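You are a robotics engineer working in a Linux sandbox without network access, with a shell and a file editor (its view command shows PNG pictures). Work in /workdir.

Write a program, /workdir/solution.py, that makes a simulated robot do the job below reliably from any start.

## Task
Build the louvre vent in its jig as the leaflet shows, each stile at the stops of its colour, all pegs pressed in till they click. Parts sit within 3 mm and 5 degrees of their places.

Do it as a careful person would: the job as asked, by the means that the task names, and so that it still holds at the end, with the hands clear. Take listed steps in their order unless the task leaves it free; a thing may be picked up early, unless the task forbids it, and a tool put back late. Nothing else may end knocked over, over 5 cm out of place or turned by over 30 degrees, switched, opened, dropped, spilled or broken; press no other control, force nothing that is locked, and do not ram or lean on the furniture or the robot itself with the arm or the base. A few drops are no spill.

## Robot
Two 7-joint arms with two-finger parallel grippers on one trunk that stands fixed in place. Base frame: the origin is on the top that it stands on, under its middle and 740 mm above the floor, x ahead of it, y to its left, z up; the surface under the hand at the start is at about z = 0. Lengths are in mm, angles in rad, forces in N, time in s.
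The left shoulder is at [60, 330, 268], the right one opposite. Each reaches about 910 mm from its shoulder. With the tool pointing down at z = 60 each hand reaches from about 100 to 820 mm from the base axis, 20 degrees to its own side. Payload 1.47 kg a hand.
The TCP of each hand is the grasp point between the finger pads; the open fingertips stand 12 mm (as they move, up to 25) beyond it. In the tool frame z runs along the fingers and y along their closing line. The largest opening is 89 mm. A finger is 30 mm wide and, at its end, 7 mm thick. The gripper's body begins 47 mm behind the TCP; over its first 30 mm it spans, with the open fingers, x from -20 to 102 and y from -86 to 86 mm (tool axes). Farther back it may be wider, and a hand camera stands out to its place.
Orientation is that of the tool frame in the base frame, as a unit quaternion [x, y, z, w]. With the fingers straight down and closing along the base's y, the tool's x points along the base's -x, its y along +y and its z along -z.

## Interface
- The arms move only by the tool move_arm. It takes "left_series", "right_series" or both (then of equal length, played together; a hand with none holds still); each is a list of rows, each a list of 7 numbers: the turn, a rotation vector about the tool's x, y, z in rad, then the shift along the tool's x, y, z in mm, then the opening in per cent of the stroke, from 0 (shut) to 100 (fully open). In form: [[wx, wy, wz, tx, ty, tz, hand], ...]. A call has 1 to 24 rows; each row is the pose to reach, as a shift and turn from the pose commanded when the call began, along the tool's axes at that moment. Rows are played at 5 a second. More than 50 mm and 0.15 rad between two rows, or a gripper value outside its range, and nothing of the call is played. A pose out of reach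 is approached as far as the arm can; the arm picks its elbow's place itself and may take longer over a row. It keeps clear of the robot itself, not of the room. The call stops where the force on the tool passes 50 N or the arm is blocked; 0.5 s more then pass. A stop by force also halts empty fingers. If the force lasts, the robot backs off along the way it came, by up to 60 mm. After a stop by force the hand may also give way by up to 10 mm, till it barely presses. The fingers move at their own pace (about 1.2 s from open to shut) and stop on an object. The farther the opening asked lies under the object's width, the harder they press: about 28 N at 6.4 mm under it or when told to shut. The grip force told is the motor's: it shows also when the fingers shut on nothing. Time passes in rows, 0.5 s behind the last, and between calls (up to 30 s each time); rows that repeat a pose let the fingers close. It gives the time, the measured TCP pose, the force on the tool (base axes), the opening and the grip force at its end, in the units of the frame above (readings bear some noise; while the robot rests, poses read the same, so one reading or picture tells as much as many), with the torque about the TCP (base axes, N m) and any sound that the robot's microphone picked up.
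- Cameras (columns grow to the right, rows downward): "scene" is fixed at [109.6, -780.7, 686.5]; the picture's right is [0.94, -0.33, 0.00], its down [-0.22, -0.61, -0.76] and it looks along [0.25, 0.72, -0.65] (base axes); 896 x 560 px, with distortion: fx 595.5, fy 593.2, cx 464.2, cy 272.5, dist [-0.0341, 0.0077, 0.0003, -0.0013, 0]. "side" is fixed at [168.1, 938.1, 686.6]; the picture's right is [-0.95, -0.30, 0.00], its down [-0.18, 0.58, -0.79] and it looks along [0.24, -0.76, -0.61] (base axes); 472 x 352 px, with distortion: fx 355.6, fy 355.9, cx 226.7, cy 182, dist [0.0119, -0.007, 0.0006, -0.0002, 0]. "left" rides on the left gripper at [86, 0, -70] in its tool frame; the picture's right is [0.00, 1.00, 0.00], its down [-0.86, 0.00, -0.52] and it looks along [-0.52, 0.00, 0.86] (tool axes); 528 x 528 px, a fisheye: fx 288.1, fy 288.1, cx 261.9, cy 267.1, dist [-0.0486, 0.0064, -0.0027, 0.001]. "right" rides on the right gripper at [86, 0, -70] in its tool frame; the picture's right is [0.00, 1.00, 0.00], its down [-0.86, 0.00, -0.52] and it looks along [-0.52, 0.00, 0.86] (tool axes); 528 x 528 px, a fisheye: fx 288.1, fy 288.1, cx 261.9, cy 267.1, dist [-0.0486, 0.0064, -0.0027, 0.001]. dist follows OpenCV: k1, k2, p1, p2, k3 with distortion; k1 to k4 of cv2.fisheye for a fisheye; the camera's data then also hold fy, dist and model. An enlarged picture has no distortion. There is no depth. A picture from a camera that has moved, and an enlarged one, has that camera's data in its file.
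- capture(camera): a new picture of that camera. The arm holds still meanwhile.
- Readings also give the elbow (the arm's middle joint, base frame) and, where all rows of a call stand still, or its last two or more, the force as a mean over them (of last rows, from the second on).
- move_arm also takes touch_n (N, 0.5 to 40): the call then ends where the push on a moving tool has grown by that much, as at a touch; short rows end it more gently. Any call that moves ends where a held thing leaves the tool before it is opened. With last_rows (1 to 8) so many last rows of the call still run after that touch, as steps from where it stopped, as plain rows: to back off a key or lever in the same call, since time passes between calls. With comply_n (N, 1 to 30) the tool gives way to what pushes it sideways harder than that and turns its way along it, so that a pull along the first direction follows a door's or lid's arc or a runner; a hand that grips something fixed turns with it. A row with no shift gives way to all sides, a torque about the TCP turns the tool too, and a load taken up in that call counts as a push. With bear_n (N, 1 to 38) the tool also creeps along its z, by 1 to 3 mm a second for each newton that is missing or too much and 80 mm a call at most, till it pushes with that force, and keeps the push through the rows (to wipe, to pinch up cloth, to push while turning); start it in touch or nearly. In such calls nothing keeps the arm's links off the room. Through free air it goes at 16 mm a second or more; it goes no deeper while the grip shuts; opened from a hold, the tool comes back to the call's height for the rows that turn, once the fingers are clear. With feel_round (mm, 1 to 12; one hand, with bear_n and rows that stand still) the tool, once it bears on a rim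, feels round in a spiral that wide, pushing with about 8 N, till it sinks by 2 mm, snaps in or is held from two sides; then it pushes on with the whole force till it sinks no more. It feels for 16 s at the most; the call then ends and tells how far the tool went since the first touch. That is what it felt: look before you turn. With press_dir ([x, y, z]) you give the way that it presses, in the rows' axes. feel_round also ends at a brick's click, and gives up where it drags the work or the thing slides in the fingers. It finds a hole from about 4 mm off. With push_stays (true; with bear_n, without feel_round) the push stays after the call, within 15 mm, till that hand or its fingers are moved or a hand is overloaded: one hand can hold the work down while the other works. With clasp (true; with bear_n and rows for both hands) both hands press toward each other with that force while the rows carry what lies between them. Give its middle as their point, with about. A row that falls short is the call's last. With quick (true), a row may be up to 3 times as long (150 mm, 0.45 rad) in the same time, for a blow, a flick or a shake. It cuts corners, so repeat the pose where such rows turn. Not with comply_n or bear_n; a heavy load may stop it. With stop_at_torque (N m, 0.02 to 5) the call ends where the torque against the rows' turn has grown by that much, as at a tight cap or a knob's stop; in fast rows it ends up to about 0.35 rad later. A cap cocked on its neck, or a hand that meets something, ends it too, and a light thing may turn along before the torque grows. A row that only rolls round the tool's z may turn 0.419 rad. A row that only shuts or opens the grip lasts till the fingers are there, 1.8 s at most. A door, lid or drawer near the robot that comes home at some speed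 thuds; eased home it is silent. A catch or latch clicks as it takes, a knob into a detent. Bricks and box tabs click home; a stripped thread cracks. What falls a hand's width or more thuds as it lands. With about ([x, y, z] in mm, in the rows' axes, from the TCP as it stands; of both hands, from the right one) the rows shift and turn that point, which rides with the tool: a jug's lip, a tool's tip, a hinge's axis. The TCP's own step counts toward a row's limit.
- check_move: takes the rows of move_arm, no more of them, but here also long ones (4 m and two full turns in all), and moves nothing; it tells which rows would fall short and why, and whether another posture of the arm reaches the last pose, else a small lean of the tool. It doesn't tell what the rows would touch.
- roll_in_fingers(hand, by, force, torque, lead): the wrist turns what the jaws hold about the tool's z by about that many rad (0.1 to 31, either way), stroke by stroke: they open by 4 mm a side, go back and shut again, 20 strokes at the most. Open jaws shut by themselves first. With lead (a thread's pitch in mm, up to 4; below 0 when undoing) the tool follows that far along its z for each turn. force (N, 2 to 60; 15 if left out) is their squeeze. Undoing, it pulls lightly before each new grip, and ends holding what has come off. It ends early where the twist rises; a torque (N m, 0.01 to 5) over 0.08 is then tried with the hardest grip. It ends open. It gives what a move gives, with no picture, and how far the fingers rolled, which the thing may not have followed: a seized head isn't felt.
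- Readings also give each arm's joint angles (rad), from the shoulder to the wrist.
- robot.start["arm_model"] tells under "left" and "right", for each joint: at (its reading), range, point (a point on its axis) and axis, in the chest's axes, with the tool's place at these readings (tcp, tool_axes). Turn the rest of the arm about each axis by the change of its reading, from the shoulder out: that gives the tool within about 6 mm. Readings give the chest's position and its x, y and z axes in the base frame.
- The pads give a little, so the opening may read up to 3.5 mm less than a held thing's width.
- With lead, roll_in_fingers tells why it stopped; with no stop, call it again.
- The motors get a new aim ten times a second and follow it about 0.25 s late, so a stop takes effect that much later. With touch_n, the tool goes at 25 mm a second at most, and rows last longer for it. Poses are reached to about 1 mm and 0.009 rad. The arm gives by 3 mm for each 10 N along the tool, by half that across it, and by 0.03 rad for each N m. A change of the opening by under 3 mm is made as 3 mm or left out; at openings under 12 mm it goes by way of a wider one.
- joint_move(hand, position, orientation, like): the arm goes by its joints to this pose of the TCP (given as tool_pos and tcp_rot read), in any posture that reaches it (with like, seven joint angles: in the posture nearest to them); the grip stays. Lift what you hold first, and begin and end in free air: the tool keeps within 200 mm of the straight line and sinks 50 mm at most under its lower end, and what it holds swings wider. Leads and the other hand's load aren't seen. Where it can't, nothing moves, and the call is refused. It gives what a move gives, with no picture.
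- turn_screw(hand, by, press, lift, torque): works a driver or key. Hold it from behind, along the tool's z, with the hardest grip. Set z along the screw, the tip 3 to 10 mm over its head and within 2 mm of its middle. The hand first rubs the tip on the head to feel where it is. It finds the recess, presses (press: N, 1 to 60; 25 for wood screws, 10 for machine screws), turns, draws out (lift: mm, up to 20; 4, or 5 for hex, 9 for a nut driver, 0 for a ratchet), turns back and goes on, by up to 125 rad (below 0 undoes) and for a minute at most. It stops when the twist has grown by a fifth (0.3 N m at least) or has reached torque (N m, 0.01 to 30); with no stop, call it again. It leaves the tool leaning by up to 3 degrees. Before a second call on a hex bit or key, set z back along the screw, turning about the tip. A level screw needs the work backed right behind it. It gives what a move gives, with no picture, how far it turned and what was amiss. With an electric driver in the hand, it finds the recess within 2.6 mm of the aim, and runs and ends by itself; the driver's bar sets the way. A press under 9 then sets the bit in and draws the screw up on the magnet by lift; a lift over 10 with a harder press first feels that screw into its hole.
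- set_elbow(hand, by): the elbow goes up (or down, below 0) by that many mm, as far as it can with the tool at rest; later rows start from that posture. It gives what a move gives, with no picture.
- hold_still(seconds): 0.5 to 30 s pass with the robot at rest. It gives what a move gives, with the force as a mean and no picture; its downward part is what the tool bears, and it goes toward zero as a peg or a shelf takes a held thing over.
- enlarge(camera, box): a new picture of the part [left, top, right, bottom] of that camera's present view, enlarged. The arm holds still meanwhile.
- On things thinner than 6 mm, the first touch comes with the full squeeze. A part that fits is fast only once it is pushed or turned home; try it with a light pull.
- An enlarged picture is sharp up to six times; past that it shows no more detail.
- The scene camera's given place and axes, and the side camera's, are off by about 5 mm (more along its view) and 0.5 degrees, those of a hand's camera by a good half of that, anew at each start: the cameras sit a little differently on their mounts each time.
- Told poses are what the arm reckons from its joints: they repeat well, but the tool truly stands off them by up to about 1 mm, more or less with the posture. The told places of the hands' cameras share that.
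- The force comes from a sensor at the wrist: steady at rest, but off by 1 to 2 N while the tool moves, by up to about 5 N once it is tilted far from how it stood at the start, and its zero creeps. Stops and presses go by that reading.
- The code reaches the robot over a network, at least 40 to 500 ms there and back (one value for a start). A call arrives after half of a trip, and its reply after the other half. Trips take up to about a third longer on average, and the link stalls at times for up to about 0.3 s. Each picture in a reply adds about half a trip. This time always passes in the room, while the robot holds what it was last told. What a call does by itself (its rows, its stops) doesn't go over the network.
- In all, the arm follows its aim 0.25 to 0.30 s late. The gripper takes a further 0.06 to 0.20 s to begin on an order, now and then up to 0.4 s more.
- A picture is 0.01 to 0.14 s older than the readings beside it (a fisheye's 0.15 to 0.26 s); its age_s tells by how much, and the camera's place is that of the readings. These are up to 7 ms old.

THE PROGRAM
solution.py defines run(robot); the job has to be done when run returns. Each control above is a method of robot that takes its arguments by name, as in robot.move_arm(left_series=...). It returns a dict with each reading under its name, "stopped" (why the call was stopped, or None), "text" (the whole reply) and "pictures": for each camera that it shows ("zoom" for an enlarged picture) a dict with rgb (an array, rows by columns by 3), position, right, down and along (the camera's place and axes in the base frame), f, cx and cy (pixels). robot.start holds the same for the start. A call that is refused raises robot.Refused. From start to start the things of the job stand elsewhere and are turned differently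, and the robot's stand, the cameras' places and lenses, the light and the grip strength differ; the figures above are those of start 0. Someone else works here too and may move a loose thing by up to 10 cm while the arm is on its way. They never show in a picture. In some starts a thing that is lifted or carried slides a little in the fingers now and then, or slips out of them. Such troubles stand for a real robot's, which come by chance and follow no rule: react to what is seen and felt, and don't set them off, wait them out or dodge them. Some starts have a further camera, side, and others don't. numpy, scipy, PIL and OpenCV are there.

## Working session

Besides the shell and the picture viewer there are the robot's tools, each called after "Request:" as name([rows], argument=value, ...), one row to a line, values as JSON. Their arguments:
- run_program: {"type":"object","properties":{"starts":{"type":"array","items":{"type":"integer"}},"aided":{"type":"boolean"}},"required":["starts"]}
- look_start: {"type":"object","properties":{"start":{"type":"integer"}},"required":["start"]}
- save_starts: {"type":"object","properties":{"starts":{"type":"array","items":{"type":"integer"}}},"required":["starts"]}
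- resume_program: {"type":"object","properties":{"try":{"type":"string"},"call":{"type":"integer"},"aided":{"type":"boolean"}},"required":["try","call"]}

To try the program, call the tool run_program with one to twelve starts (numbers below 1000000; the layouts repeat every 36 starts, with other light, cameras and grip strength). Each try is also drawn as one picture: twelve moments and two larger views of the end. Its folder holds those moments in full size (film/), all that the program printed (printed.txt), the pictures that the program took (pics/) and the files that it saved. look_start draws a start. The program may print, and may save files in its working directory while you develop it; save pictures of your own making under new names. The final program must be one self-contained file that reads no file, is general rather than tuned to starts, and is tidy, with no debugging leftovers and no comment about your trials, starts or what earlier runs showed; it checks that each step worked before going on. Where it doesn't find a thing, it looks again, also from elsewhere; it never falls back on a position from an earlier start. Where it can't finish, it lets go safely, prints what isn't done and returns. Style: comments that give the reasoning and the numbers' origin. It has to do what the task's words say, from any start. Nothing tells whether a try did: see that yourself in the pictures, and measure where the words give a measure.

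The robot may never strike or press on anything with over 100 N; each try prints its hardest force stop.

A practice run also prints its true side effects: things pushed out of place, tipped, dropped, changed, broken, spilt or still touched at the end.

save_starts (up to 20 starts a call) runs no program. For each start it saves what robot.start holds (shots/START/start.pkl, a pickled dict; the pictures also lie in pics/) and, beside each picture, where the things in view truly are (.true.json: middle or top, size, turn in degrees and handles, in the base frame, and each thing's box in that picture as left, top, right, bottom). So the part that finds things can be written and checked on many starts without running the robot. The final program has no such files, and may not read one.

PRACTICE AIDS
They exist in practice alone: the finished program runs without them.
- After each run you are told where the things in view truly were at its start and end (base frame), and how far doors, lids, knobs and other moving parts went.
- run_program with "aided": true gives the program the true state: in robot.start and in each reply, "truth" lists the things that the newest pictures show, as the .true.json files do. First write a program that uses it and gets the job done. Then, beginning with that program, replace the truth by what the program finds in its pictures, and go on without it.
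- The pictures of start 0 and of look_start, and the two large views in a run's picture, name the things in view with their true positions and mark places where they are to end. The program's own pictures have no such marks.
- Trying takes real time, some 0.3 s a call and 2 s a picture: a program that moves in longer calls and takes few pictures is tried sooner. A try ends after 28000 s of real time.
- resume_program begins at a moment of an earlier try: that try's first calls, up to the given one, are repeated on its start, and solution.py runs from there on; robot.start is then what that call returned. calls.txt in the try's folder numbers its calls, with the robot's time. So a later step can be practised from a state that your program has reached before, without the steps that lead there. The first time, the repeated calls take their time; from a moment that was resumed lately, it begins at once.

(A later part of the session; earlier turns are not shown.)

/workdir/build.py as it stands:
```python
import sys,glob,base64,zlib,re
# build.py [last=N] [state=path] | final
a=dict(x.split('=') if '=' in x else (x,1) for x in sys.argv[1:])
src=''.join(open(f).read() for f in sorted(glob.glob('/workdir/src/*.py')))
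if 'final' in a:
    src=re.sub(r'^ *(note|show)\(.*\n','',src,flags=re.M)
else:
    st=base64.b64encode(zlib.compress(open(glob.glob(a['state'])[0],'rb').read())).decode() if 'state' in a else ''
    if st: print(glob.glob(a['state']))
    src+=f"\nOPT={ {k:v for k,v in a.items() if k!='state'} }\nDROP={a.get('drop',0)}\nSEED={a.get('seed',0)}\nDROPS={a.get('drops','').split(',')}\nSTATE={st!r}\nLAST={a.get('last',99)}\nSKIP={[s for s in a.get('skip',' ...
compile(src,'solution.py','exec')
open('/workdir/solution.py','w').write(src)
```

```bash
cd /workdir && ls runs/053_start92/*.pkl runs/053_start97/*.pkl | tail -60; cat dev/wrap.py
```

```text
runs/053_start92/state04_95.pkl
runs/053_start92/state05_118.pkl
runs/053_start92/state06_140.pkl
runs/053_start92/state07_186.pkl
runs/053_start92/state08_235.pkl
runs/053_start92/state09_271.pkl
runs/053_start92/state10_312.pkl
runs/053_start92/state11_353.pkl
runs/053_start92/state12_372.pkl
runs/053_start92/state13_396.pkl
runs/053_start92/state14_424.pkl
runs/053_start92/state15_449.pkl
runs/053_start92/state16_474.pkl
runs/053_start92/state17_498.pkl
runs/053_start92/state18_506.pkl
runs/053_start92/state19_515.pkl
runs/053_start92/state20_523.pkl
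runs/053_start92/state21_531.pkl
runs/053_start92/state22_553.pkl
runs/053_start92/state23_577.pkl
runs/053_start97/lost07_236.pkl
runs/053_start97/lost29_1009.pkl
runs/053_start97/lost29_826.pkl
runs/053_start97/lost29_843.pkl
runs/053_start97/lost29_860.pkl
runs/053_start97/lost29_877.pkl
runs/053_start97/lost29_893.pkl
runs/053_start97/lost29_925.pkl
runs/053_start97/lost29_949.pkl
runs/053_start97/lost29_990.pkl
runs/053_start97/state00_0.pkl
runs/053_start97/state01_2.pkl
runs/053_start97/state02_77.pkl
runs/053_start97/state03_81.pkl
runs/053_start97/state04_128.pkl
runs/053_start97/state05_149.pkl
runs/053_start97/state06_176.pkl
runs/053_start97/state07_221.pkl
runs/053_start97/state08_290.pkl
runs/053_start97/state09_326.pkl
runs/053_start97/state10_363.pkl
runs/053_start97/state11_410.pkl
runs/053_start97/state12_447.pkl
runs/053_start97/state13_472.pkl
runs/053_start97/state14_506.pkl
runs/053_start97/state15_531.pkl
runs/053_start97/state16_556.pkl
runs/053_start97/state17_580.pkl
runs/053_start97/state18_589.pkl
runs/053_start97/state19_596.pkl
runs/053_start97/state20_604.pkl
runs/053_start97/state21_612.pkl
runs/053_start97/state22_636.pkl
runs/053_start97/state23_662.pkl
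runs/053_start97/state24_690.pkl
runs/053_start97/state25_697.pkl
runs/053_start97/state26_742.pkl
runs/053_start97/state27_749.pkl
runs/053_start97/state28_796.pkl
runs/053_start97/state29_803.pkl

# ======== development wrapper ========
import pickle, base64, time, traceback, zlib
np.set_printoptions(precision=2, suppress=True, linewidth=220)
DEV = dict(n=0, shown=0)
def fmt(a):
    if isinstance(a, (float, np.floating)): return f"{a:.2f}"
    if isinstance(a, np.ndarray) and a.shape == (6,): return f"<{np.degrees(a[:3]).round(1)} {a[3:].round(1)}>"
    return str(a).replace("\n", " / ")
NOTES = open("notes.txt", "w"); TRUTH = open("truth.txt", "w")
import builtins
def note(*args): builtins.print(f"[{DEV['n']}]", *map(fmt, args), file=NOTES, flush=True)
def print(*args, file=None, **kw):
    if file: return builtins.print(*args, file=file, **kw)
    note("!!", *args); builtins.print(f"[{DEV['n']}]", *args)
def show(view, things, tag):
    s = 2 if view.rgb.shape[0] < 600 else 1
    im = cv2.resize(view.rgb.astype(np.uint8), None, fx=s, fy=s, interpolation=cv2.INTER_CUBIC)
    for k, t in enumerate(things):
        _, px, *_ = drawn_edges(view, t.shape, t.place, things[0].solids(0.5) if k else ())
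        for u in px: cv2.circle(im, tuple(np.round(((u + 0.5) * s - 0.5) * 16).astype(int)), 14, (0, 255, 0) if k == 0 else (0, 200, 255), -1, cv2.LINE_AA, 4)
    DEV['shown'] += 1
    if DEV.get('truth') and tag != 'found':
        o = DEV['job'].active.origin; m = apply(o, things[0].middle)
        c = [t for t in DEV['truth'] if things[0].shape.name.split()[-1] in t['name'] and 'centre' in t]
        if c:
            t = min(c, key=lambda t: np.linalg.norm(t['centre'] - m)); np.linalg.norm(t['centre'] - m) < 25 and note("      true-est", tag, ((t['centre'] - m) @ o[:3, :3]).round(1))
    cv2.imwrite(f"o{DEV['n']:04d}_{tag}{DEV['shown'] if tag == 'found' else ''}.jpg", im[..., ::-1])
class Logged:
    def __init__(self, robot):
        self.r, self.start, self.Refused = robot, robot.start, robot.Refused
        self.log = open("log.txt", "w")
    def __getattr__(self, name):
        def call(**kw):
            DEV['n'] += 1
            t = time.time()
            try: r = getattr(self.r, name)(**kw)
            except self.Refused as e:
                print(DEV['n'], name, "REFUSED", e, file=self.log, flush=True); note("REFUSED", name, e); raise
            side = next((k[:-7] for k in kw if k.endswith("_series")), kw.get("hand"))
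            out = [DEV['n'], name, side, {k: (len(v) if k.endswith("_series") else v) for k, v in kw.items()}, f"{time.time() - t:.1f}s"]
            if side and side + "_tool_pos" in r:
                out += [r['clock']] + [np.array(r[f"{side}_{k}"]) for k in ("tool_pos", "force", "finger_gap", "joint angles")] + [r['stopped']]
                extra = {k: v for k, v in r.items() if k not in self.start and k != 'truth' and 'joints allow' not in k}
                if extra: out.append(extra)
            elif name == "check_move": out.append(r['text'][:200])
            if r.get('truth'): DEV['truth'] = r['truth']; print(DEV['n'], [(t['name'], list(t['centre'])) for t in r['truth'] if 'centre' in t], file=TRUTH, flush=True)
            print(*out, file=self.log, flush=True)
            return r
        return call
SHAPES = {s.name: s for s in globals().copy().values() if isinstance(s, Shape)}
def dump(job, k):
    st = dict(k=k, n=DEV['n'], active=job.active and job.active.side, things=[(t.shape.name, {a: b for a, b in vars(t).items() if a not in ('shape', 'views')}) for t in job.things],
              arms=[{a: b for a, b in vars(arm).items() if a not in ('robot', 'first_view', 'load')} for arm in job.both], back=job.back, working=[a.side for a in job.arms],
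              first=[{a: b for a, b in job.both[0].robot.start['pictures'][s].items() if a != 'rgb'} for s in ('right', 'left')],
              start={a: b for a, b in job.both[0].robot.start.items() if a not in ('pictures', 'text', 'truth')})
    if job.lost: st['lost'] = [(t.shape.name, t.place, h) for t, h in job.lost]
    DEV['k'] = k
    pickle.dump(st, open(f"{'lost' if job.lost else 'state'}{k:02d}_{DEV['n']}.pkl", "wb"))
_fetch = Job.fetch
def fetch(self, shape, seat):
    if self.lost: dump(self, DEV['k'])
    return _fetch(self, shape, seat)
Job.fetch = fetch
_sweep = Arm.sweep
def sweep(self, *poses, opening=None):
    if self.load and DEV.get('drop') is not None:
        path = self.between([self.aimed, *poses], 40, 0.12); k = max(1, int(DEV.pop('drop') * (len(path) - 2)))
        if k > 8: _sweep(self, *path[:k - 8])
        part = path[max(0, k - 8):k + 2]; rows = self.rows(part)
        for row in rows[self.side + '_series'][-3:]: row[6] = (self.width + 12) / FULL_GAP * 100
        self.read(self.robot.move_arm(**rows)); self.aim, self.trust = self.told, 0
        note("DROPPED", self.load.shape.name, to_six(self.tool @ inv(self.grip)))
        self.move(self.aimed, opening=0)
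    return _sweep(self, *poses, opening=opening)
Arm.sweep = sweep
_hold = Job.hold_over
def hold_over(self, arm, hover, holder=None, doubt=False):
    seen = _hold(self, arm, hover, holder, doubt)
    if 'tilt' in OPT and arm.load.shape is CORNER_PEG and DEV.get('tilted') != DEV['k']:
        DEV['tilted'] = DEV['k']; a = np.radians(float(OPT['tilt'])) * (-1) ** DEV['k']
        arm.grip = turn(arm.grip[:3, 1], a) @ arm.grip; note("TILTED", np.degrees(a))
    return seen
Job.hold_over = hold_over
def run(robot):
    robot = Logged(robot); first = 0; real = robot.start
    if STATE:
        st = pickle.loads(zlib.decompress(base64.b64decode(STATE)))
        robot.start = dict(st['start'], text='', pictures={s: dict(p, rgb=np.zeros((528, 528, 3), np.uint8) + 60) for s, p in zip(('right', 'left'), st['first'])})
    job = DEV['job'] = Job(robot)
    if STATE:
        first, DEV['n'] = st['k'], st['n']
        job.back, job.arms = st['back'], [a for a in job.both if a.side in st['working']]
        for arm, d in zip(job.both, st['arms']):
            vars(arm).update(d)
            if arm.side == st['active']: job.active = arm
        for name, d in st['things']:
            t = Thing(SHAPES[name], None); vars(t).update(d); job.things.append(t)
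        if 'lost' in st:
            job.lost = [(Thing(SHAPES[name], place), hints) for name, place, hints in st['lost']]
        if 'lost' in st or OPT.get('reread'):
            for arm in job.both:
                arm.read(real); arm.aim, arm.trust, arm.opening = arm.told, 0, arm.gap
    t0 = time.time()
    try:
        for k, (name, step) in enumerate(job.steps()):
            if k < first or any(s in name for s in SKIP): continue
            dump(job, k)
            if k >= LAST: break
            note("=====", k, name, f"{time.time() - t0:.0f}s")
            rng = np.random.default_rng([k, SEED, int(abs(robot.start['left_tool_pos'][0]) * 10)])
            DEV['drop'] = rng.uniform(0.05, 0.95) if rng.random() < DROP and any(s in name for s in DROPS) else None
            (job.attempt(name, step) if hasattr(job, 'attempt') else step())
        else:
            dump(job, k + 1); note("===== ALL DONE")
    except Exception:
        print(traceback.format_exc()[-500:])
    if hasattr(job, 'finish') and LAST > 50: job.finish()
    print("end", k, name, f"{time.time() - t0:.0f}s", f"cpu {time.process_time():.0f}s")
```

```bash
cd /workdir && cat src/f_bench.py | sed -n 1,330p
```

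```text
# ---------------------------------------------------------------------------------------------
# The bench: what stands on it, and how a hand gets about without touching it
# ---------------------------------------------------------------------------------------------

class Thing:
    def __init__(self, shape, place, fixed=False):
        self.shape, self.place = shape, place
        self.fixed = fixed      # part of the room, or already in its place in the vent
        self.clicked = False
        self.views = []         # of a thing that rests at an unknown height and tilt: where it was found

    @property
    def middle(self):
        return apply(self.place, self.shape.middle)

    @property
    def top(self):
        """The level of the face that is up; at its middle, if the thing is tilted."""
        return self.middle[2] + ((self.shape.body(1e4) - self.shape.middle) @ upward(self.place)).max()

    @property
    def standing(self):
        return self.place[2, 2] > 0.9

    @property
    def on_end(self):
        """A peg that stands, on its tip or on its head."""
        return isinstance(self.shape, Peg) and abs(self.place[2, 2]) > 0.9

    @property
    def faces(self):
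        """The faces by which a long part can be lifted, the most upward first. A slat that
        stands or slants may be in a slot or in its grooves, and only comes out by its edge."""
        if self.shape is SLAT and self.place[2, 2] > 0.6:
            return [EZ]
        faces = sorted((EY, -EY, EZ, -EZ), key=lambda face: -self.place[2, :3] @ face)
        return [face for face in faces if self.place[2, :3] @ face > 0.45]

    def solids(self, grow=0.0):
        return self.shape.solids(self.place, grow)

    def off(self, seat):
        """How far its furthest corner is from where it should be."""
        corners = self.shape.body(1e4)
        return np.linalg.norm(apply(self.place, corners) - apply(seat, corners), axis=1).max()


# How a thing can rest: its pose but for x, y and yaw, the height of its top, and the share of its
# edges that a true find shows (look-alikes stay below it).
Rest = namedtuple("Rest", "pose top share")
RESTS = {
    RED_STILE: [Rest(np.eye(4), 40, 0.6)],
    BLUE_STILE: [Rest(np.eye(4), 40, 0.6)],
    RAIL: [Rest(np.eye(4), 40, 0.62)],
    SLAT: [Rest(shift(z=30), 52, 0.55)],
    BLOCK: [Rest(np.eye(4), BLOCK_TOP, 0.6)],
    BEAD: [Rest(np.eye(4), 12, 0.65)],
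    CORNER_PEG: [Rest(shift(z=5) @ turn(EY, np.pi / 2) @ shift(z=-27), 5, 0.68)],
    BUTTON_PEG: [Rest(shift(7, 0, 7.85) @ turn(EY, np.radians(79)) @ shift(z=-26), 6, 0.52),    # on tip and head
                 Rest(shift(7, 0, 8) @ turn(EY, np.pi / 2) @ shift(z=-26), 8, 0.52),            # on its head's side
                 Rest(shift(z=BUTTON_PEG.length) @ turn(EX, np.pi), 12, 0.55)],                 # on its head
}


def rolled(shape, half_height, quarters):
    place = shift(z=half_height) @ turn(EX, quarters * np.pi / 2) @ shift(z=-shape.middle[2])
    return Rest(place, 2 * half_height, 0.58)


FALLEN = {shape: rests[:1] for shape, rests in RESTS.items()}       # how it can rest after a fall
FALLEN[BUTTON_PEG] += RESTS[BUTTON_PEG][2:]
FALLEN[SLAT] = [rolled(SLAT, 4, 1), Rest(shift(z=18), 40, 0.58)]
FALLEN[RAIL] += [rolled(RAIL, 15, 1), rolled(RAIL, 20, 2)]
for stile in (RED_STILE, BLUE_STILE):
    FALLEN[stile] += [rolled(stile, 16, 1), rolled(stile, 16, -1), rolled(stile, 20, 2)]
for peg in (CORNER_PEG, BUTTON_PEG):        # one that slips out upright may land on its flat tip
    FALLEN[peg].append(Rest(np.eye(4), peg.length, 0.58))
LEVELS = (0, PLATE, 24, 38, FRAME_TOP, FRAME_TOP + 12)      # tops that a part may fall on
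SURE = 0.8      # the mark of a fallen thing that is plainly seen; look-alikes stay well below it
KIT = {RED_STILE: 1, BLUE_STILE: 1, RAIL: 2, SLAT: 5, BLOCK: 1, BEAD: 2, CORNER_PEG: 4, BUTTON_PEG: 4}


def in_axes_of(place, turns, shifts):
    """A spread that is given about and along the bench's axes, in the axes of a thing."""
    mix = place[:3, :3].T ** 2
    return np.sqrt(np.r_[mix @ np.square(turns), mix @ np.square(shifts)])


class Bench:
    def __init__(self, robot):
        self.both = [Arm(robot, side) for side in ("right", "left")]
        self.arms = self.both           # those that can work at the jig
        self.back = np.inf              # the hands keep in front of this x
        self.active = None
        self.things = []
        self.missed = []                # where a peg seemed to stand in the block, but could not be taken

    def all(self, shape, fixed=None):
        return [thing for thing in self.things if thing.shape is shape and fixed in (None, thing.fixed)]

    def solids(self, *but, seen=np.eye(4)):
        """The boxes of all things but some, for what they hide. seen is where the jig appears."""
        return [(seen @ middle, half) for thing in self.things if thing not in but and thing.shape is not POST
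                for middle, half in thing.solids(-0.25)]

    # ----- Getting about

    def room(self, tool, gap, but=None, load=()):
        """How far the hand, and the boxes that it carries, stay from all other things."""
        boxes = [*hand_boxes(gap), *load]
        middles = np.array([(tool @ middle)[:3, 3] for middle, _ in boxes])
        spans = np.array([np.abs((tool @ middle)[:3, :3]) @ half for middle, half in boxes])
        heights = (middles - spans)[:, 2]
        # The fingers may come down to the bench itself, within its error and that of what they are to take.
        if heights[:4].min() < min(0, but.shape.lowest(but.place) if but else 0) - 1:
            return heights.min()
        room = min(60, heights[4:].min(), self.back - (middles + spans)[:, 0].max())
        for thing in self.things:
            if thing is not but and np.linalg.norm(thing.place[:3, 3] - tool[:3, 3]) < thing.shape.radius + 330:
                centre = apply(inv(tool), thing.place[:3, 3])[None]
                near = [one for one in (load if thing.shape is POST else boxes)
                        if distances(centre, [one])[0] < thing.shape.radius + room]
                if near:
                    room = min(room, distances(apply(inv(tool) @ thing.place, thing.shape.skin), near).min())
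                if near and room < 12:      # a finger's corner may point between the skin's points
                    room = min(room, distances(apply(tool, finger_corners(gap)), thing.solids()).min())
        return room

    def peg_routes(self, arm, goal, load):
        """A peg that slips out must neither fall between the slats nor roll far, and it is hard to pick
        up beside something or at the arm's foot. So it is carried over open bench, as low as things allow."""
        def tip(tool):
            return (tool @ inv(arm.grip))[:3, 3]

        parts, lines = np.linspace(0, 1, 20), []
        ring = [(x, y) for x in (-175, -140, 150) for y in (-185, 185, tip(goal)[1])]
        solids = self.solids(arm.load)
        for vias in itertools.chain(*(itertools.permutations(ring, count) for count in range(3))):
            corners = np.array([tip(arm.aimed)[:2], *vias, tip(goal)[:2]])
            marks = np.r_[0, np.cumsum(np.linalg.norm(np.diff(corners, axis=0), axis=1))]
            line = np.array([np.interp(parts * marks[-1], marks, values) for values in corners.T]).T
            over_vent = ramp((np.abs(line) - (107, 132)).max(1), 25, -25)
            beside = ramp(distances(np.c_[line, 0 * parts + 8], solids), 45, 15)
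            at_foot = ramp(np.linalg.norm(line - arm.shoulder[:2], axis=1), 190, 140)
            lines.append((marks[-1] * (1 + 8 * over_vent + 1.5 * beside + 2 * at_foot).mean(), len(lines), line))
        turning = [arm.blend(arm.drawn_in(arm.aimed), arm.drawn_in(goal), part) for part in parts]
        for _, _, line in sorted(lines)[:8]:
            level = [pose((*spot, 0) - tip(tool)) @ tool for spot, tool in zip(line, turning)]
            heights = [next((z for z in range(25, 200, 15)
                             if self.room(shift(z=z) @ tool, arm.gap, arm.load, load) >= 20), np.inf) for tool in level]
            if max(heights) < np.inf:
                way = [shift(z=z) @ tool for z, tool in zip(ndimage.maximum_filter1d(heights, 3), level)]
                if max(map(arm.strain, way)) < np.inf:
                    yield way + [goal]

    def routes(self, arm, goal, gap):
        """Ways up, across and down: first the low ones that keep 25 mm from everything, then the freest.
        The way that does not rise at all is for a hand that has to stay under the other arm's shoulder."""
        load = arm.load.shape.solids(inv(arm.grip)) if arm.load else ()
        start, tight = arm.aimed, []
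        short = apart(start, goal) < 150 and angle_apart(start, goal) < 0.3
        if apart(start, goal) < 12 and angle_apart(start, goal) < 0.1:
            yield [goal]
        if arm.load and isinstance(arm.load.shape, Peg):
            yield from self.peg_routes(arm, goal, load)
        for height, round_about in itertools.product((110, 140, 170, 230, 340, 0), (False, True)):
            up, down = (shift(z=max(0, height - end[2, 3])) @ end for end in (start, goal))
            across = (up, down) if short else (arm.drawn_in(up), arm.drawn_in(down))
            way = distinct([up, across[0], *[arm.detour(*across)] * round_about, across[1], down])
            steps = arm.between(way, 35, 0.3)[:-1]
            room = min([self.room(tool, gap, arm.load, load) for tool in steps], default=60)
            cramped = any(arm.cramp(tool) > 0 for tool in steps)
            way = distinct([start, *way, goal])[1:] or [goal]
            if room >= 25 and not cramped:
                yield way
            else:
                tight.append((min(room, 25) - 10 * cramped, -len(tight), way))
        tight.sort(reverse=True)
        yield from (way for room, _, way in tight if room >= min(8, tight[0][0]))

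    def travel(self, arm, goal, opening=None):
        self.use(arm)
        for _ in range(3):
            routes = self.routes(arm, goal, max(arm.gap, opening or 0))
            first = next(routes)
            way = next(filter(arm.can_follow, itertools.chain([first], routes)), first)
            arm.sweep(*way, goal, opening=opening)      # the last pose twice, to come to rest
            arm.raise_elbow()
            if apart(arm.tool, goal) < 2.5 and angle_apart(arm.tool, goal) < 0.03:
                return
            if arm.wound:
                self.freshen(arm)
        raise Trouble(f"the {arm.side} hand fell short of its aim")

    def park(self, arm):
        """Out to the arm's own side, 330 mm up: higher than the leaflets, clear of the other arm."""
        bearing = 1.0 if arm.side == "left" else -1.0
        goal = inv(arm.origin) @ flat(*arm.told_shoulder[:2], 330, bearing) @ shift(330) @ HALF_TURN @ DOWN
        for again in range(3):
            if apart(arm.tool, goal) > 20:
                if arm.wound and (again or arm.tool[2, 3] > 200):
                    arm.move(shift(z=40) @ arm.aimed)
                    arm.roll_back()
                routes = self.routes(arm, goal, arm.gap)
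                first = next(routes)
                arm.sweep(*next(filter(arm.can_follow, itertools.chain([first], routes)), first))
                arm.raise_elbow()

    def freshen(self, arm):
        """Untangle an arm's joints where there is room for it."""
        self.use(arm)
        self.park(arm)
        if arm.tool[2, 3] > 250:
            arm.unwind()

    def use(self, arm):
        """One arm works at a time."""
        if arm is not self.active:
            for other in self.both:
                if other is not arm:
                    self.park(other)
            self.active = arm

    def view_pose(self, arm, point, distance, yaw, slant):
        """The camera looks at the point from that far, slant rad off the plumb line."""
        tool = turn(EZ, yaw) @ turn(EY, np.arctan2(-arm.camera[0, 2], arm.camera[2, 2]) - slant) @ DOWN
        return pose(point - distance * (tool @ arm.camera)[:3, 2] - (tool @ arm.camera)[:3, 3]) @ tool

    def look_over(self, point, height):
        """Bring a camera over a point, or as near to that as a hand gets. Returns its arm, or None."""
        options = []
        for arm, yaw, back in itertools.product(self.arms, np.arange(12) * np.pi / 6, (0, 70, 140, 210)):
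            spot = point[:2] + back * unit(arm.shoulder[:2] + (380, 0) - point[:2])
            # The hand hides what lies far toward the fingers, so the point is kept 12 degrees
            # from the camera's plumb line.
            tool = flat(*spot, height + CAMERA_AT[2], yaw) @ shift(CAMERA_AT[0] - 0.2 * height) @ DOWN
            cost = arm.strain(tool) + back / 25 + 2.5 * (arm is not self.active) + angle_apart(arm.tool, tool) / 4
            options.append((cost, len(options), arm, tool))
        for cost, _, arm, tool in sorted(options):
            if cost < np.inf and self.room(tool, FULL_GAP) > 25:
                self.use(arm)
                if arm.reaches([tool]):
                    with contextlib.suppress(Trouble):      # a view from short of it will do
                        self.travel(arm, tool, FULL_GAP)
                    return arm
        return None

    # ----- The jig, and each camera's calibration on it

    def jig_views(self):
        """The pictures from the start, then new ones from high up, near and far from each shoulder."""
        for arm in self.arms:
            yield arm.first_view
        for arm, (x, y) in itertools.product(self.arms, ((340, -200), (340, 100), (480, -100))):
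            side = 1 if arm.side == "left" else -1
            self.travel(arm, flat(*(arm.shoulder[:2] + (x, y * side)), 380, np.pi) @ DOWN, FULL_GAP)
            yield arm.look()

    def find_jig(self):
        """From here on, all poses are in the jig's frame."""
        for arm in self.both:
            arm.roll_back()
        for view in self.jig_views():
            plan = Plan(view, view.eye + 100 * view.frame[:3, 2], 420, PLATE, 2.0)
            for guess in itertools.islice(plan.search(JIG, np.eye(4), 0.04), 2):
                guess = max(guess, guess @ HALF_TURN, key=lambda place: plan.looks_like(JIG, place, np.mean))
                place, share = fit([view], JIG, guess, [0.005, 0.005, 0.04, 5, 5, 4], 5)
                origin = flat(*place[:2, 3], 0, yaw_of(place))
                note("jig", to_six(place), share, plan.looks_like(JIG, origin, np.mean))
                if share > 0.55 and plan.looks_like(JIG, origin, np.mean) > 0.3:
                    for arm in self.arms:
                        arm.origin = origin
                    feet = [(0, 0)] + [arm.told_shoulder[:2] for arm in self.arms]
                    self.things = [Thing(JIG, np.eye(4), True)]
                    self.things += [Thing(POST, inv(origin) @ shift(*foot), True) for foot in feet]
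                    return
        raise Trouble("the jig was not found")

    def find_leaflet(self):
        """It is the one tall thing near the work. Until it is found, the hands stay above it."""
        for spot in ((60, 0), (100, -150), (100, 150)):
            arm = self.look_over(np.array(spot, float), 420)
            if arm is None:
                continue
            view = arm.look()
            plan = Plan(view, (150, spot[1]), 400, 0, 3.0)
            for guess in itertools.islice(plan.search(LEAFLET, np.eye(4), 0.03), 3):
                # Its long lower edge makes the search vague about where along it the leaflet stands.
                guesses = [guess @ shift(y=y) for y in (0, 30, -30, 60, -60)]
                place, share = best_fit([view], LEAFLET, guesses, [0.002, 0.03, 0.04, 20, 20, 1], 18, enough=0.88)
                note("leaflet", to_six(place), share)
                if share > 0.78:
                    self.things.append(Thing(LEAFLET, place, True))
                    self.back = place[0, 3] + LEAFLET_FOOT      # a wall stands somewhere behind it
                    return
        raise Trouble("the leaflet was not found")

    def sight_jig(self, arm):
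        """Measure the jig from several sides and slants: pairs of the camera's told pose and the jig's
        pose before the camera. The bench round the jig also gives this camera's colour cast."""
        outward = np.arctan2(*-arm.shoulder[1::-1]) + np.pi
        bench = lattice(box(-170, 170, -200, 200, 0, 0), 10)
        bench = bench[distances(bench, JIG.boxes) > 15]
        sightings, colours = [], []
        for twist, slant in ((1.7, 0.15), (1.7, 0.85), (0, 0.55), (0, 0.1), (-1.7, 0.15), (-1.7, 0.85)):
            tools = [self.view_pose(arm, np.r_[out * unit(-arm.shoulder[:2]), PLATE], 270, outward + twist, slant)
                     for out in (0, 50, -50, 100)]
            tool = min(tools, key=arm.strain)
            if arm.strain(tool) == np.inf or self.room(tool, FULL_GAP) < 25:
                continue
            self.use(arm)
            if arm.wound:
                self.freshen(arm)
            if not arm.reaches([tool]):
                continue
            self.travel(arm, tool, FULL_GAP)
            view, others = arm.look(), self.solids(*self.all(JIG))
            place, _ = fit([view], JIG, np.eye(4), [0.02] * 3 + [8] * 3, 10, others)
            place, share = fit([view], JIG, place, [0.02] * 3 + [8] * 3, 2, others)
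            if share > 0.45:
                sightings.append((view.told, inv(view.frame) @ place))
                colours.append(view.sample(view.rgb, view.pixels(bench))[view.sees(bench)])
                arm.tint = np.median(np.vstack(colours), axis=0) + 2
        return sightings

    def calibrate(self, arm, sightings, doubt):
        """The camera's true place on the hand, and the jig's in this arm's reckoning: only the right
        camera place makes all sightings agree. doubt is how far the jig may be off, in mm."""
        spread = np.repeat([0.006, 4, doubt / 1000, doubt], 3)
```

```bash
cd /workdir && cat src/f_bench.py | sed -n 330,650p
```

```text
        spread = np.repeat([0.006, 4, doubt / 1000, doubt], 3)

        def misses(twelve):
            mount, origin = from_six(twelve[:6]), arm.origin @ from_six(twelve[6:])
            errors = [to_six(inv(origin) @ camera @ mount @ jig) / ([0.002] * 3 + [0.4] * 3)
                      for camera, jig in sightings]
            return np.concatenate([*errors, twelve / spread])

        twelve = np.zeros(12)
        for loss in ("soft_l1", "cauchy"):      # the second all but ignores a view that was misread
            twelve = optimize.least_squares(misses, twelve, x_scale=([0.01] * 3 + [1] * 3) * 2, loss=loss, f_scale=2).x
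        arm.mount, arm.origin = from_six(twelve[:6]), arm.origin @ from_six(twelve[6:])
        note("calib", arm.side, len(sightings), twelve[:3] * 1000, twelve[3:6], twelve[6:9] * 1000, twelve[9:], np.abs(misses(np.r_[twelve[:6], np.zeros(6)]))[:-12].reshape(-1, 6).max(1, initial=0))

    def calibrate_arms(self):
        """An arm that hardly gets to the jig takes the other's reckoning of it, and only relays stray parts."""
        sightings = {arm: self.sight_jig(arm) for arm in self.both[::-1]}
        able = [arm for arm in sightings if len(sightings[arm]) >= 4]
        if not able:
            raise Trouble("no hand gets round the jig to measure it")
        self.arms = able
        for arm in able:
            self.calibrate(arm, sightings[arm], 100)
        for arm in set(self.both) - set(able):
            arm.origin = able[0].origin
            self.calibrate(arm, sightings[arm], 1)

    # ----- The loose parts

    def guesses_for(self, view, thing):
        """Poses near a resting thing's own to start fits from, since a fit may catch a wrong edge."""
        shape = thing.shape
        if not isinstance(shape, Peg):
            offsets = ((0, 0), (0, 3.5), (0, -3.5), (6, 0), (-6, 0), (0, 7), (0, -7))
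            return [thing.place @ shift(x, y) for x, y in offsets]
        if thing.on_end or thing.views:
            return [thing.place @ shift(x, y) for x, y in itertools.product((0, 2.5, -2.5), repeat=2)]
        # A lying peg rolls, and its shadow is as dark as itself: it is searched for anew.
        plan, middle = Plan(view, thing.middle, 1.1 * shape.length, thing.middle[2], 0.6), shift(z=shape.length / 2)
        finds = []
        for rest in RESTS[shape]:
            places = itertools.islice(plan.search(shape, rest.pose, 0.07), 4)
            finds += [place @ middle for place in places
                      if np.linalg.norm((place @ middle)[:2, 3] - thing.middle[:2]) < 15][:1]
        if shape is CORNER_PEG:     # its two ends look much alike
            finds += [place @ turn(EX, np.pi) for place in finds]
        return [place @ shift(y=aside) @ turn(EX, swing) @ inv(middle) for aside in (0, 1.3, -1.3, 2.6, -2.6)
                for swing in (0, 0.08, -0.08) for place in finds] or [thing.place]

    def measure(self, view, thing, reach, widely=False, but=None):
        """Fit a resting thing anew. Returns its pose and the share of its edges that were found."""
        spin = min(0.1, reach / thing.shape.radius)
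        in_hole = isinstance(thing.shape, Peg) and thing.standing
        lean = 0.05 if thing.shape is BUTTON_PEG else 0.003     # a corner peg stands plumb on its broad tip
        tilt, rise = (0.1, 6) if thing.views else (lean, 2) if in_hole else (0.01, 1)
        spread = in_axes_of(thing.place, (tilt, tilt, spin), (reach, reach, rise))
        if thing.shape is SLAT and thing.standing and not thing.views:
            spread[[0, 1, 5]] = 0.06, 0, 0.4 * reach        # its slot in the rack lets it lean, but holds it level
        guesses = self.guesses_for(view, thing) if widely else [thing.place]
        views = [view] + [other for other in thing.views if other is not view]
        return best_fit(views, thing.shape, guesses, spread, reach, self.solids(thing, but))

    def overlaps(self, shape, place, depth=1.5):
        """The things that this one would be sunk into, with its skin or with its very core."""
        skin, core = apply(place, shape.skin), np.array([middle[:3, 3] for middle, _ in shape.solids(place)])
        return [thing for thing in self.things if (thing.shape, shape) != (RACK, SLAT)
                and ((distances(skin, thing.solids()) < -depth).mean() > 0.03
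                     or distances(core, thing.solids()).min() < -1)]

    def look_at(self, arm, thing):
        if isinstance(thing.shape, Peg):
            return arm.look(apply(thing.place, thing.shape.body(1e4) * 1.3))
        return arm.look()

    def search(self, arm, view, shape, centre, radius):
        """Add to the known things what the view shows of this shape."""
        small = isinstance(shape, Peg)
        for rest in RESTS[shape]:
            plan, known = Plan(view, centre, radius, rest.top, 1.25 if small else 2.0), self.solids()
            guesses = (Thing(shape, guess) for guess in plan.search(shape, rest.pose, 0.13 if small else 0.04))
            guesses = (thing for thing in itertools.islice(guesses, 60)
                       if not hidden(np.array([[*thing.middle[:2], rest.top]]), view.eye, known)[0])
            finds = []
            for thing in itertools.islice(guesses, KIT[shape] + 4):
                thing.place, share = self.measure(view, thing, 2.0 if small else 5.0)
                looks = plan.looks_like(shape, thing.place)
                in_sight = view.sees(apply(thing.place, shape.skin)).mean()
                note("cand", shape.name, thing.middle, share, looks, in_sight) if share > 0.4 and looks > 0.1 else 0
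                if (share > (0.42 if small else rest.share) and looks > 0.25 and in_sight > 0.85
                        and thing.middle[0] < self.back):
                    finds.append((share + looks / 4, len(finds), thing))
            for _, _, thing in sorted(finds, reverse=True):
                if len(self.all(shape)) == KIT[shape] or self.overlaps(shape, thing.place):
                    continue
                if small:
                    # A peg is only some 30 pixels long, and shadows pass for one. Enlarged, they don't.
                    close = self.look_at(arm, thing)
                    thing.place, share = self.measure(close, thing, 1.5, widely=True)
                    note("close", thing.middle, share)
                    show(close, [thing], "close")
                    if share < rest.share or self.overlaps(shape, thing.place):
                        continue
                self.things.append(thing)

    def fallen_guesses(self, view, shape, centre):
        """The likeliest poses for each way in which the shape can rest, at each level."""
        small, known = isinstance(shape, Peg), [(middle, half + 2) for middle, half in self.solids()]
        for rest, level in itertools.product(FALLEN[shape], LEVELS):
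            plan = Plan(view, centre, 150 + shape.radius, level + rest.top, 1.25 if small else 2.0)
            places = itertools.islice(plan.search(shape, shift(z=level) @ rest.pose, 0.13 if small else 0.04), 30)
            yield from itertools.islice((place for place in places if not hidden(
                np.array([[*apply(place, shape.middle)[:2], plan.z + 3]]), view.eye, known)[0]),
                1 + KIT[shape] - len(self.all(shape)))

    def settle(self, thing):
        """Fit a long thing to all its views: one view leaves open how high it lies and how it is
        tilted. So it is lifted and swung about its top, again and again while that helps."""
        share, others = 0.0, self.solids()
        rolls = (0.4, 0.8) if thing.shape is SLAT else (0.4,)
        for _ in range(4):
            ray, along = unit(thing.middle - thing.views[-1].eye), thing.place[:3, 0]
            top = pose((*thing.middle[:2], thing.top))
            swings = [0.15 * np.cross(EZ, along), *np.outer(rolls, along)]
            guesses = [pose(far * ray) @ top @ turn(swing) @ inv(top) @ thing.place
                       for swing in [0 * along, *swings, *np.negative(swings)] for far in (0, 9, -9)]
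            spread = in_axes_of(thing.place, (0.2, 0.2, 0.06), (6, 6, 10))
            thing.place = best_fit(thing.views, thing.shape, guesses, spread, 6.0, others)[0]
            before, (thing.place, share) = share, fit(thing.views, thing.shape, thing.place, spread, 3.0, others)
            if not max(before + 0.03, 0.3) < share < 0.75:
                break

    def known_edges(self, view):
        """The edges of all known things in a view: their points, pixels, tangents, and how well they show."""
        edges = [(np.zeros((0, 3)), np.zeros((0, 2)), np.zeros((0, 2)), np.zeros(0))]
        for thing in self.things:
            points, pixels, tangents, scale, _ = drawn_edges(view, thing.shape, thing.place, self.solids(thing))
            edges.append((apply(thing.place, points), pixels, tangents, edge_marks(view, pixels, tangents, scale)))
        return [np.concatenate(column) for column in zip(*edges)]

    def own_share(self, view, thing, known):
        """The share of a find's edges that show. Edges that belong to known things count for
        little. Those that show where it should hide them count against it, as do ends out of sight."""
        points, known_pixels, known_tangents, known_marks = known
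        _, pixels, tangents, scale, lengthwise = drawn_edges(view, thing.shape, thing.place, self.solids(thing))
        marks = edge_marks(view, pixels, tangents, np.maximum(0.25 * scale, 1.0))
        ways = (known_pixels - pixels[:, None]) / scale[:, None, None]
        normals = tangents[:, ::-1] * (1, -1)
        along, across = (np.abs(np.einsum("ikc,ic->ik", ways, axis)) for axis in (tangents, normals))
        borrowed = ((across < 1.3) & (along < 2.5) & (np.abs(tangents @ known_tangents.T) > 0.97)).any(1)
        through = known_marks[hidden(points, view.eye, thing.solids(-1.5))]
        share = share_of(np.where(borrowed, np.minimum(marks, 0.35), marks), lengthwise)
        share *= 1 - 0.4 * overshoot(view, thing.shape, thing.place, self.solids(thing))
        unseen = 1 - view.sees(apply(thing.place, thing.shape.body(1e4))).mean()
        return share - 0.6 * np.maximum(through - 0.3, 0).sum() / (len(through) + 8) - 0.4 * unseen

    def search_fallen(self, arm, views, shape, centre, hints):
        """What may have come to rest anywhere near centre, on its side or on other things, each
        with a mark. hints are poses in a seat or a slot that it may have dropped into."""
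        small, view, rough = isinstance(shape, Peg), views[-1], []
        known = [self.known_edges(one) for one in views]
        hints = [hint for hint in hints if view.sees(hint[None, :3, 3])[0]]
        for guess in hints + list(self.fallen_guesses(view, shape, centre)):
            thing = Thing(shape, guess)
            thing.views = [view]
            thing.place, share = self.measure(view, thing, 2.0 if small else 6.0)
            if share > 0.25 and self.could_rest(thing, hints, 12):
                mark = self.own_share(view, thing, known[-1]) + self.colour_mark(view, thing) / 3
                rough.append((mark, len(rough), thing))
        finds, tried = [], []
        for _, _, thing in sorted(rough, reverse=True):
            corners = apply(thing.place, shape.body(1e4))
            if len(tried) == 8 or any(np.linalg.norm(corners[:, None] - other, axis=2).min(1).max() < 5
                                      for other in tried):
                continue
            tried.append(corners)
            if small:
                thing.views = [self.look_at(arm, thing)]
                thing.place, _ = self.measure(thing.views[0], thing, 1.5, widely=True)
                share = self.own_share(thing.views[0], thing, self.known_edges(thing.views[0]))
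            else:
                thing.views = list(views)
                self.settle(thing)
                share = np.mean([self.own_share(one, thing, edges) for one, edges in zip(views, known)])
            looks = self.colour_mark(view, thing)
            note("fallen", shape.name, to_six(thing.place), share, looks, self.could_rest(thing, hints, 3.5), self.would_topple(thing))
            if share > 0.35 and looks > 0.2 and self.could_rest(thing, hints, 3.5):
                finds.append((share + looks / 5 - 0.15 * self.would_topple(thing), thing))
        return finds

    def colour_mark(self, view, thing):
        shape, small = thing.shape, isinstance(thing.shape, Peg)
        if thing.on_end:
            return 0.5      # its colours do not show from above
        plan = Plan(view, thing.middle, shape.radius + 40, thing.top, 1.25 if small else 2.0)
        # Only its tag tells one stile from the other, so none of its colours may be amiss.
        return plan.looks_like(shape, thing.place, min if thing.standing and not shape.symmetric else np.mean)

    def could_rest(self, thing, hints, slack):
        """Whether the thing is borne by something and sunk into nothing, within slack mm."""
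        points, sunk = apply(thing.place, thing.shape.skin), self.overlaps(thing.shape, thing.place, slack)
        if any(apart(thing.place, hint) < 8 and abs(thing.place[:3, 2] @ hint[:3, 2]) > 0.97 for hint in hints):
            # Holes and grooves are not left out of the boxes, so a part in its seat overlaps them.
            return not any(other.shape is thing.shape for other in sunk)
        lowest = points[:, 2].min()
        return not sunk and lowest > -slack and min(lowest, distances(points, self.solids()).min()) < slack

    def would_topple(self, thing):
        """Whether the thing's middle lies clearly outside the points that may bear it."""
        points = apply(thing.place, thing.shape.skin)
        heights = np.minimum(points[:, 2], distances(points, self.solids(thing)))
        feet = points[heights < max(heights.min(), 0) + 3.5, :2].astype(np.float32)
        return cv2.pointPolygonTest(cv2.convexHull(feet), thing.middle[:2].tolist(), True) < -4

    def search_block(self):
        """Which pegs stand in the block's holes."""
        for block in self.all(BLOCK):
            arm = self.look_over(block.middle, 210)
            if not arm:
                continue
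            view = arm.look(np.vstack([apply(shift(z=z) @ block.place, BLOCK.body(1e4)) for z in (0, 38)]))
            block.place = max((self.measure(view, Thing(BLOCK, block.place @ spin), 4.0, but=block)
                               for spin in (np.eye(4), HALF_TURN)), key=lambda result: result[1])[0]
            mouth = lattice(box(-2, 2, -2, 2, 12, 12), 2)
            rim = [apply(turn(EZ, k * np.pi / 8), (7.5, 0, 12)) for k in range(16)]
            for x, y in itertools.product(BLOCK_HOLES, (18, -18)):
                foot = block.place @ shift(x, y, BLOCK_FLOOR)
                # An empty hole is less than half as bright as the shady side of its rim. A pale peg
                # fills it with light; a black one shows by its outline.
                light = (np.median(view.brightness(apply(foot, mouth)))
                         / np.percentile(view.brightness(apply(foot, rim)), 20))
                share = fit([view], BUTTON_PEG, foot, [0.03, 0.03, 0, 0.7, 0.7, 0.7], 1.5, block.solids(-0.25))[1]
                shape = CORNER_PEG if y > 0 and light > 0.55 else BUTTON_PEG if share > 0.5 else None
                note("hole", x, y, light, share)
                if (shape in self.missing(KIT) and self.overlaps(shape, foot) in ([], [block])
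                        and sum(apart(foot, place) < 4 for place in self.missed) < 3):
                    self.things.append(Thing(shape, foot))

    def missing(self, shapes):
        return [shape for shape in shapes if len(self.all(shape)) < KIT[shape]]

    def survey(self, shapes, near, height, looks):
        """Look over a point, then over the bench round it, until nothing of these shapes is missing."""
        grid = np.array(list(itertools.product((-120, 60, 240), (-440, -250, 0, 250, 440))), float)
        near = np.array(near[:2], float)
        spots = sorted((spot for spot in grid if np.linalg.norm(spot - near) > 60),
                       key=lambda spot: np.linalg.norm(spot - near))
        for spot in [near, *spots][:looks]:
            if not self.missing(shapes):
                break
            arm = self.look_over(spot, height)
            view = arm and arm.look()
            for shape in self.missing(shapes) if arm else ():
                self.search(arm, view, shape, spot, 1.1 * height)

    def find_again(self, lost, hints):
        """Look for a thing that was moved or fell: from above its last place, then from round about."""
        shape, count, small = lost.shape, len(self.all(lost.shape)), isinstance(lost.shape, Peg)
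        if small and lost.standing and distances(lost.place[None, :3, 3], [
                one for block in self.all(BLOCK) for one in block.solids()])[0] < 0:
            # It stood in the block, which may have been moved with all that stands in it.
            self.things = [thing for thing in self.things if thing.shape is not BLOCK
                           and (thing.fixed or not isinstance(thing.shape, Peg) or not thing.standing)]
            self.missed.append(lost.place)
            self.survey([BLOCK], lost.middle, 300, 5)
            self.search_block()
        views, finds = [], []
        for aside in ((-60, 50), (20, -30), (-70, -110), (70, 110), (-130, 60), (90, -120)):
            if len(self.all(shape)) > count or any(mark > SURE for mark, _ in finds):
                break
            centre = max([(0.6, lost), *finds], key=lambda find: find[0])[1].middle
            arm = self.look_over(centre[:2] + aside, 270)
            if not arm:
                continue
            view = arm.look()
            views = [*views[-1:], view]
            # Whatever moved this thing may have moved its neighbours.
            for thing in [thing for thing in self.things if not thing.fixed and apart(thing.place, lost.place) < 160]:
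                if (not (isinstance(thing.shape, Peg) and thing.standing) and thing.shape is not BLOCK
                        and view.sees(apply(thing.place, thing.shape.skin)).all()
                        and not self.confirm(arm, thing, 3.0, widely=not isinstance(thing.shape, Peg), view=view)):
                    self.things.remove(thing)
                    count -= thing.shape is shape
            for other in self.missing(KIT):
                if other is not shape or small:
                    self.search(arm, view, other, lost.middle, 300)
            # A long part's height takes two views to tell; a peg's shows by its size when enlarged.
            if len(self.all(shape)) <= count and (len(views) > 1 or small):
                finds += self.search_fallen(arm, views, shape, centre, hints)
        if small and len(self.all(shape)) <= count and not any(mark > SURE for mark, _ in finds):
            self.survey([shape], lost.middle, 300, 16)      # it may have rolled a long way
        for mark, thing in sorted(finds, key=lambda find: -find[0]):
            # More than one is missing where the rack was moved; then all of them show equally well.
            if (shape in self.missing(KIT) and (mark > SURE or len(self.all(shape)) <= count)
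                    and not any(other.shape is shape for other in self.overlaps(shape, thing.place))):
                self.things.append(thing)
                show(thing.views[-1], [thing], "fallen")

    def screened(self, thing, tool):
        """Whether other things hide most of a fallen thing from the camera of a hand at this pose."""
        return not thing.standing and hidden(
            apply(thing.place, thing.shape.body(8.0)), apply(tool, CAMERA_AT), self.solids(thing)).mean() > 0.5

    def confirm(self, arm, thing, reach, widely=False, view=None, least=0.5):
        """Measure a resting thing from where the hand is. False if it is not there any more."""
        if self.screened(thing, arm.tool):
            return True     # the fingers will have to tell
        if view is None or isinstance(thing.shape, Peg):
            view = self.look_at(arm, thing)
        place, share = self.measure(view, thing, reach, widely)
        if thing.views:     # they help to place it, but only the new view tells that it is still there
            share = fit([view], thing.shape, place, np.zeros(6), reach, self.solids(thing))[1]
        note("confirm", thing.shape.name, arm.side, share, to_six(inv(thing.place) @ place))
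        show(view, [Thing(thing.shape, place)], "take")
        # A pale peg hardly stands out from its block, nor a fallen part from the vent.
        if share > min(least, 0.3 if thing.shape is CORNER_PEG and thing.standing else 0.4 if thing.views else 1):
            thing.place = place
            return True
        return False
```

```bash
cd /workdir && python3 build.py state='runs/053_start92/lost23_610*' && grep -n "" runs/053_start92/notes.txt | sed -n '/===== 23/,+22p' | cut -c1-170
```

```text
['runs/053_start92/lost23_610.pkl']
287:[577] ===== 23 button peg 1036s
288:[581] still cover bead 0.70 <[0. 0. 0.] [-0.2  1.2  0. ]> <[   0.    0. -180.] [0.2 1.1 0.7]>
289:[581]       true-est still [0.9 0.6 1.5]
290:[583] take <[ -0.1 141.2   0. ] [-19.3  -0.   44.9]> (np.float64(16.0), np.float64(26.0), np.float64(1.4555465399459746), 0)
291:[588] confirm button peg right 0.66 <[-0.   0.1 -0. ] [-0.3  0.7  0.1]>
292:[590] confirm button peg right 0.64 <[0.1 0.4 0. ] [-1.2 -0.4  0.4]>
293:[596] held 0.29 <[-1.1  4.4  0. ] [-1.4 -0.3 -2.6]>
294:[596] !! button peg: the button peg is not in the fingers as it was
295:[602] !! button peg: the button peg slipped out of the fingers
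296:[610] still cover bead 0.75 <[-0.   0.   0.1] [1.3 1.3 0. ]> <[0. 0. 0.] [-0.2  1.2  0. ]>
297:[610]       true-est still [0.2 1.9 0.5]
298:[615] cand button peg [-217.91 -228.02    5.57] 0.55 1.00 1.00
299:[615] cand button peg [-338.3     2.67    6.62] 0.43 0.60 1.00
300:[615] cand button peg [-353.78   17.39    6.47] 0.48 0.50 1.00
301:[615] cand button peg [-128.99   35.45    6.83] 0.50 1.00 1.00
302:[616] close [-218.24 -228.56    5.85] 0.30
303:[617] close [-117.16   40.53    7.98] 0.71
304:[617] cand button peg [-215.2  -224.87    8.02] 0.41 1.00 1.00
305:[617] cand button peg [-351.72   15.03    7.79] 0.49 0.91 1.00
306:[617] cand button peg [-283.39   -9.52    8.17] 0.46 0.93 1.00
307:[618] fallen button peg <[-32.7  88.2  52.2] [-229.7 -245.9    5. ]> 0.34 0.95 True False
308:[619] fallen button peg <[-103.2   22.4  122.3] [ -26.8 -100.2   14.6]> 0.19 0.98 True False
309:[620] fallen button peg <[ 64.1  64.6 -72.2] [-127.1  -69.9    5.2]> 0.24 1.00 False False
```

Request:
resume_program(try="053_start92", call=610, aided=true)

```text
start 92: the program ran to its end; ended at 1270 s after 238 calls; force stops 0; side effects: none; picture: runs/054_start92/film.png
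truly, at the start (base frame, mm): red-marked stile middle [392.0, -592.0, 20.0], turned -1.0 degrees; lapped rail middle [339.0, -723.0, 20.0], turned -89.0 degrees; cover bead middle [319.0, 32.0, 6.0], turned -18.0 degrees; blue-marked stile middle [281.0, -663.0, 20.0], turned 3.0 degrees; lapped rail middle [196.0, -814.0, 20.0], turned 77.0 degrees; cover bead middle [390.0, 123.0, 6.0], turned 178.0 degrees; louvre slat middle [201.0, -77.0, 30.0], turned 102.0 degrees; louvre slat middle [214.0, -104.0, 30.0], turned 102.0 degrees; louvre slat middle [227.0, -131.0, 30.0], turned 102.0 degrees; louvre slat middle [240.0, -158.0, 30.0], turned 102.0 degrees; louvre slat middle [253.0, -185.0, 30.0], turned 102.0 degrees; corner peg middle [413.0, -59.0, 35.0], turned -80.0 degrees; button peg middle [634.0, 17.0, 6.0], turned 117.0 degrees; corner peg middle [419.0, -93.0, 35.0], turned -80.0 degrees; button peg middle [464.0, 21.0, 6.0], turned 82.0 degrees; corner peg middle [424.0, -126.0, 35.0], turned -80.0 degrees
truly, at the end (base frame, mm): red-marked stile middle [274.0, -385.0, 32.0], turned -90.0 degrees; lapped rail middle [365.0, -502.0, 32.0], turned -90.0 degrees; cover bead middle [274.0, -386.0, 58.0], turned -90.0 degrees; blue-marked stile middle [456.0, -385.0, 32.0], turned -90.0 degrees; lapped rail middle [365.0, -268.0, 32.0], turned 90.0 degrees; cover bead middle [456.0, -385.0, 58.0], turned 90.0 degrees; louvre slat middle [364.0, -457.0, 33.0], turned 90.0 degrees; louvre slat middle [364.0, -421.0, 33.0], turned 90.0 degrees; louvre slat middle [365.0, -385.0, 33.0], turned 90.0 degrees; louvre slat middle [365.0, -349.0, 33.0], turned 90.0 degrees; louvre slat middle [365.0, -313.0, 33.0], turned 90.0 degrees; corner peg middle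 [456.0, -268.0, 43.0], turned -120.0 degrees; button peg middle [455.0, -439.0, 57.0], turned -70.0 degrees; corner peg middle [274.0, -268.0, 43.0], turned -91.0 degrees; button peg middle [456.0, -331.0, 57.0], turned -54.0 degrees; corner peg middle [456.0, -502.0, 43.0], turned 127.0 degrees
[627] button peg: the button peg had to be tipped over
[653] button peg: the button peg slipped out of the fingers
[848] end 30 button peg 536s cpu 60s
```

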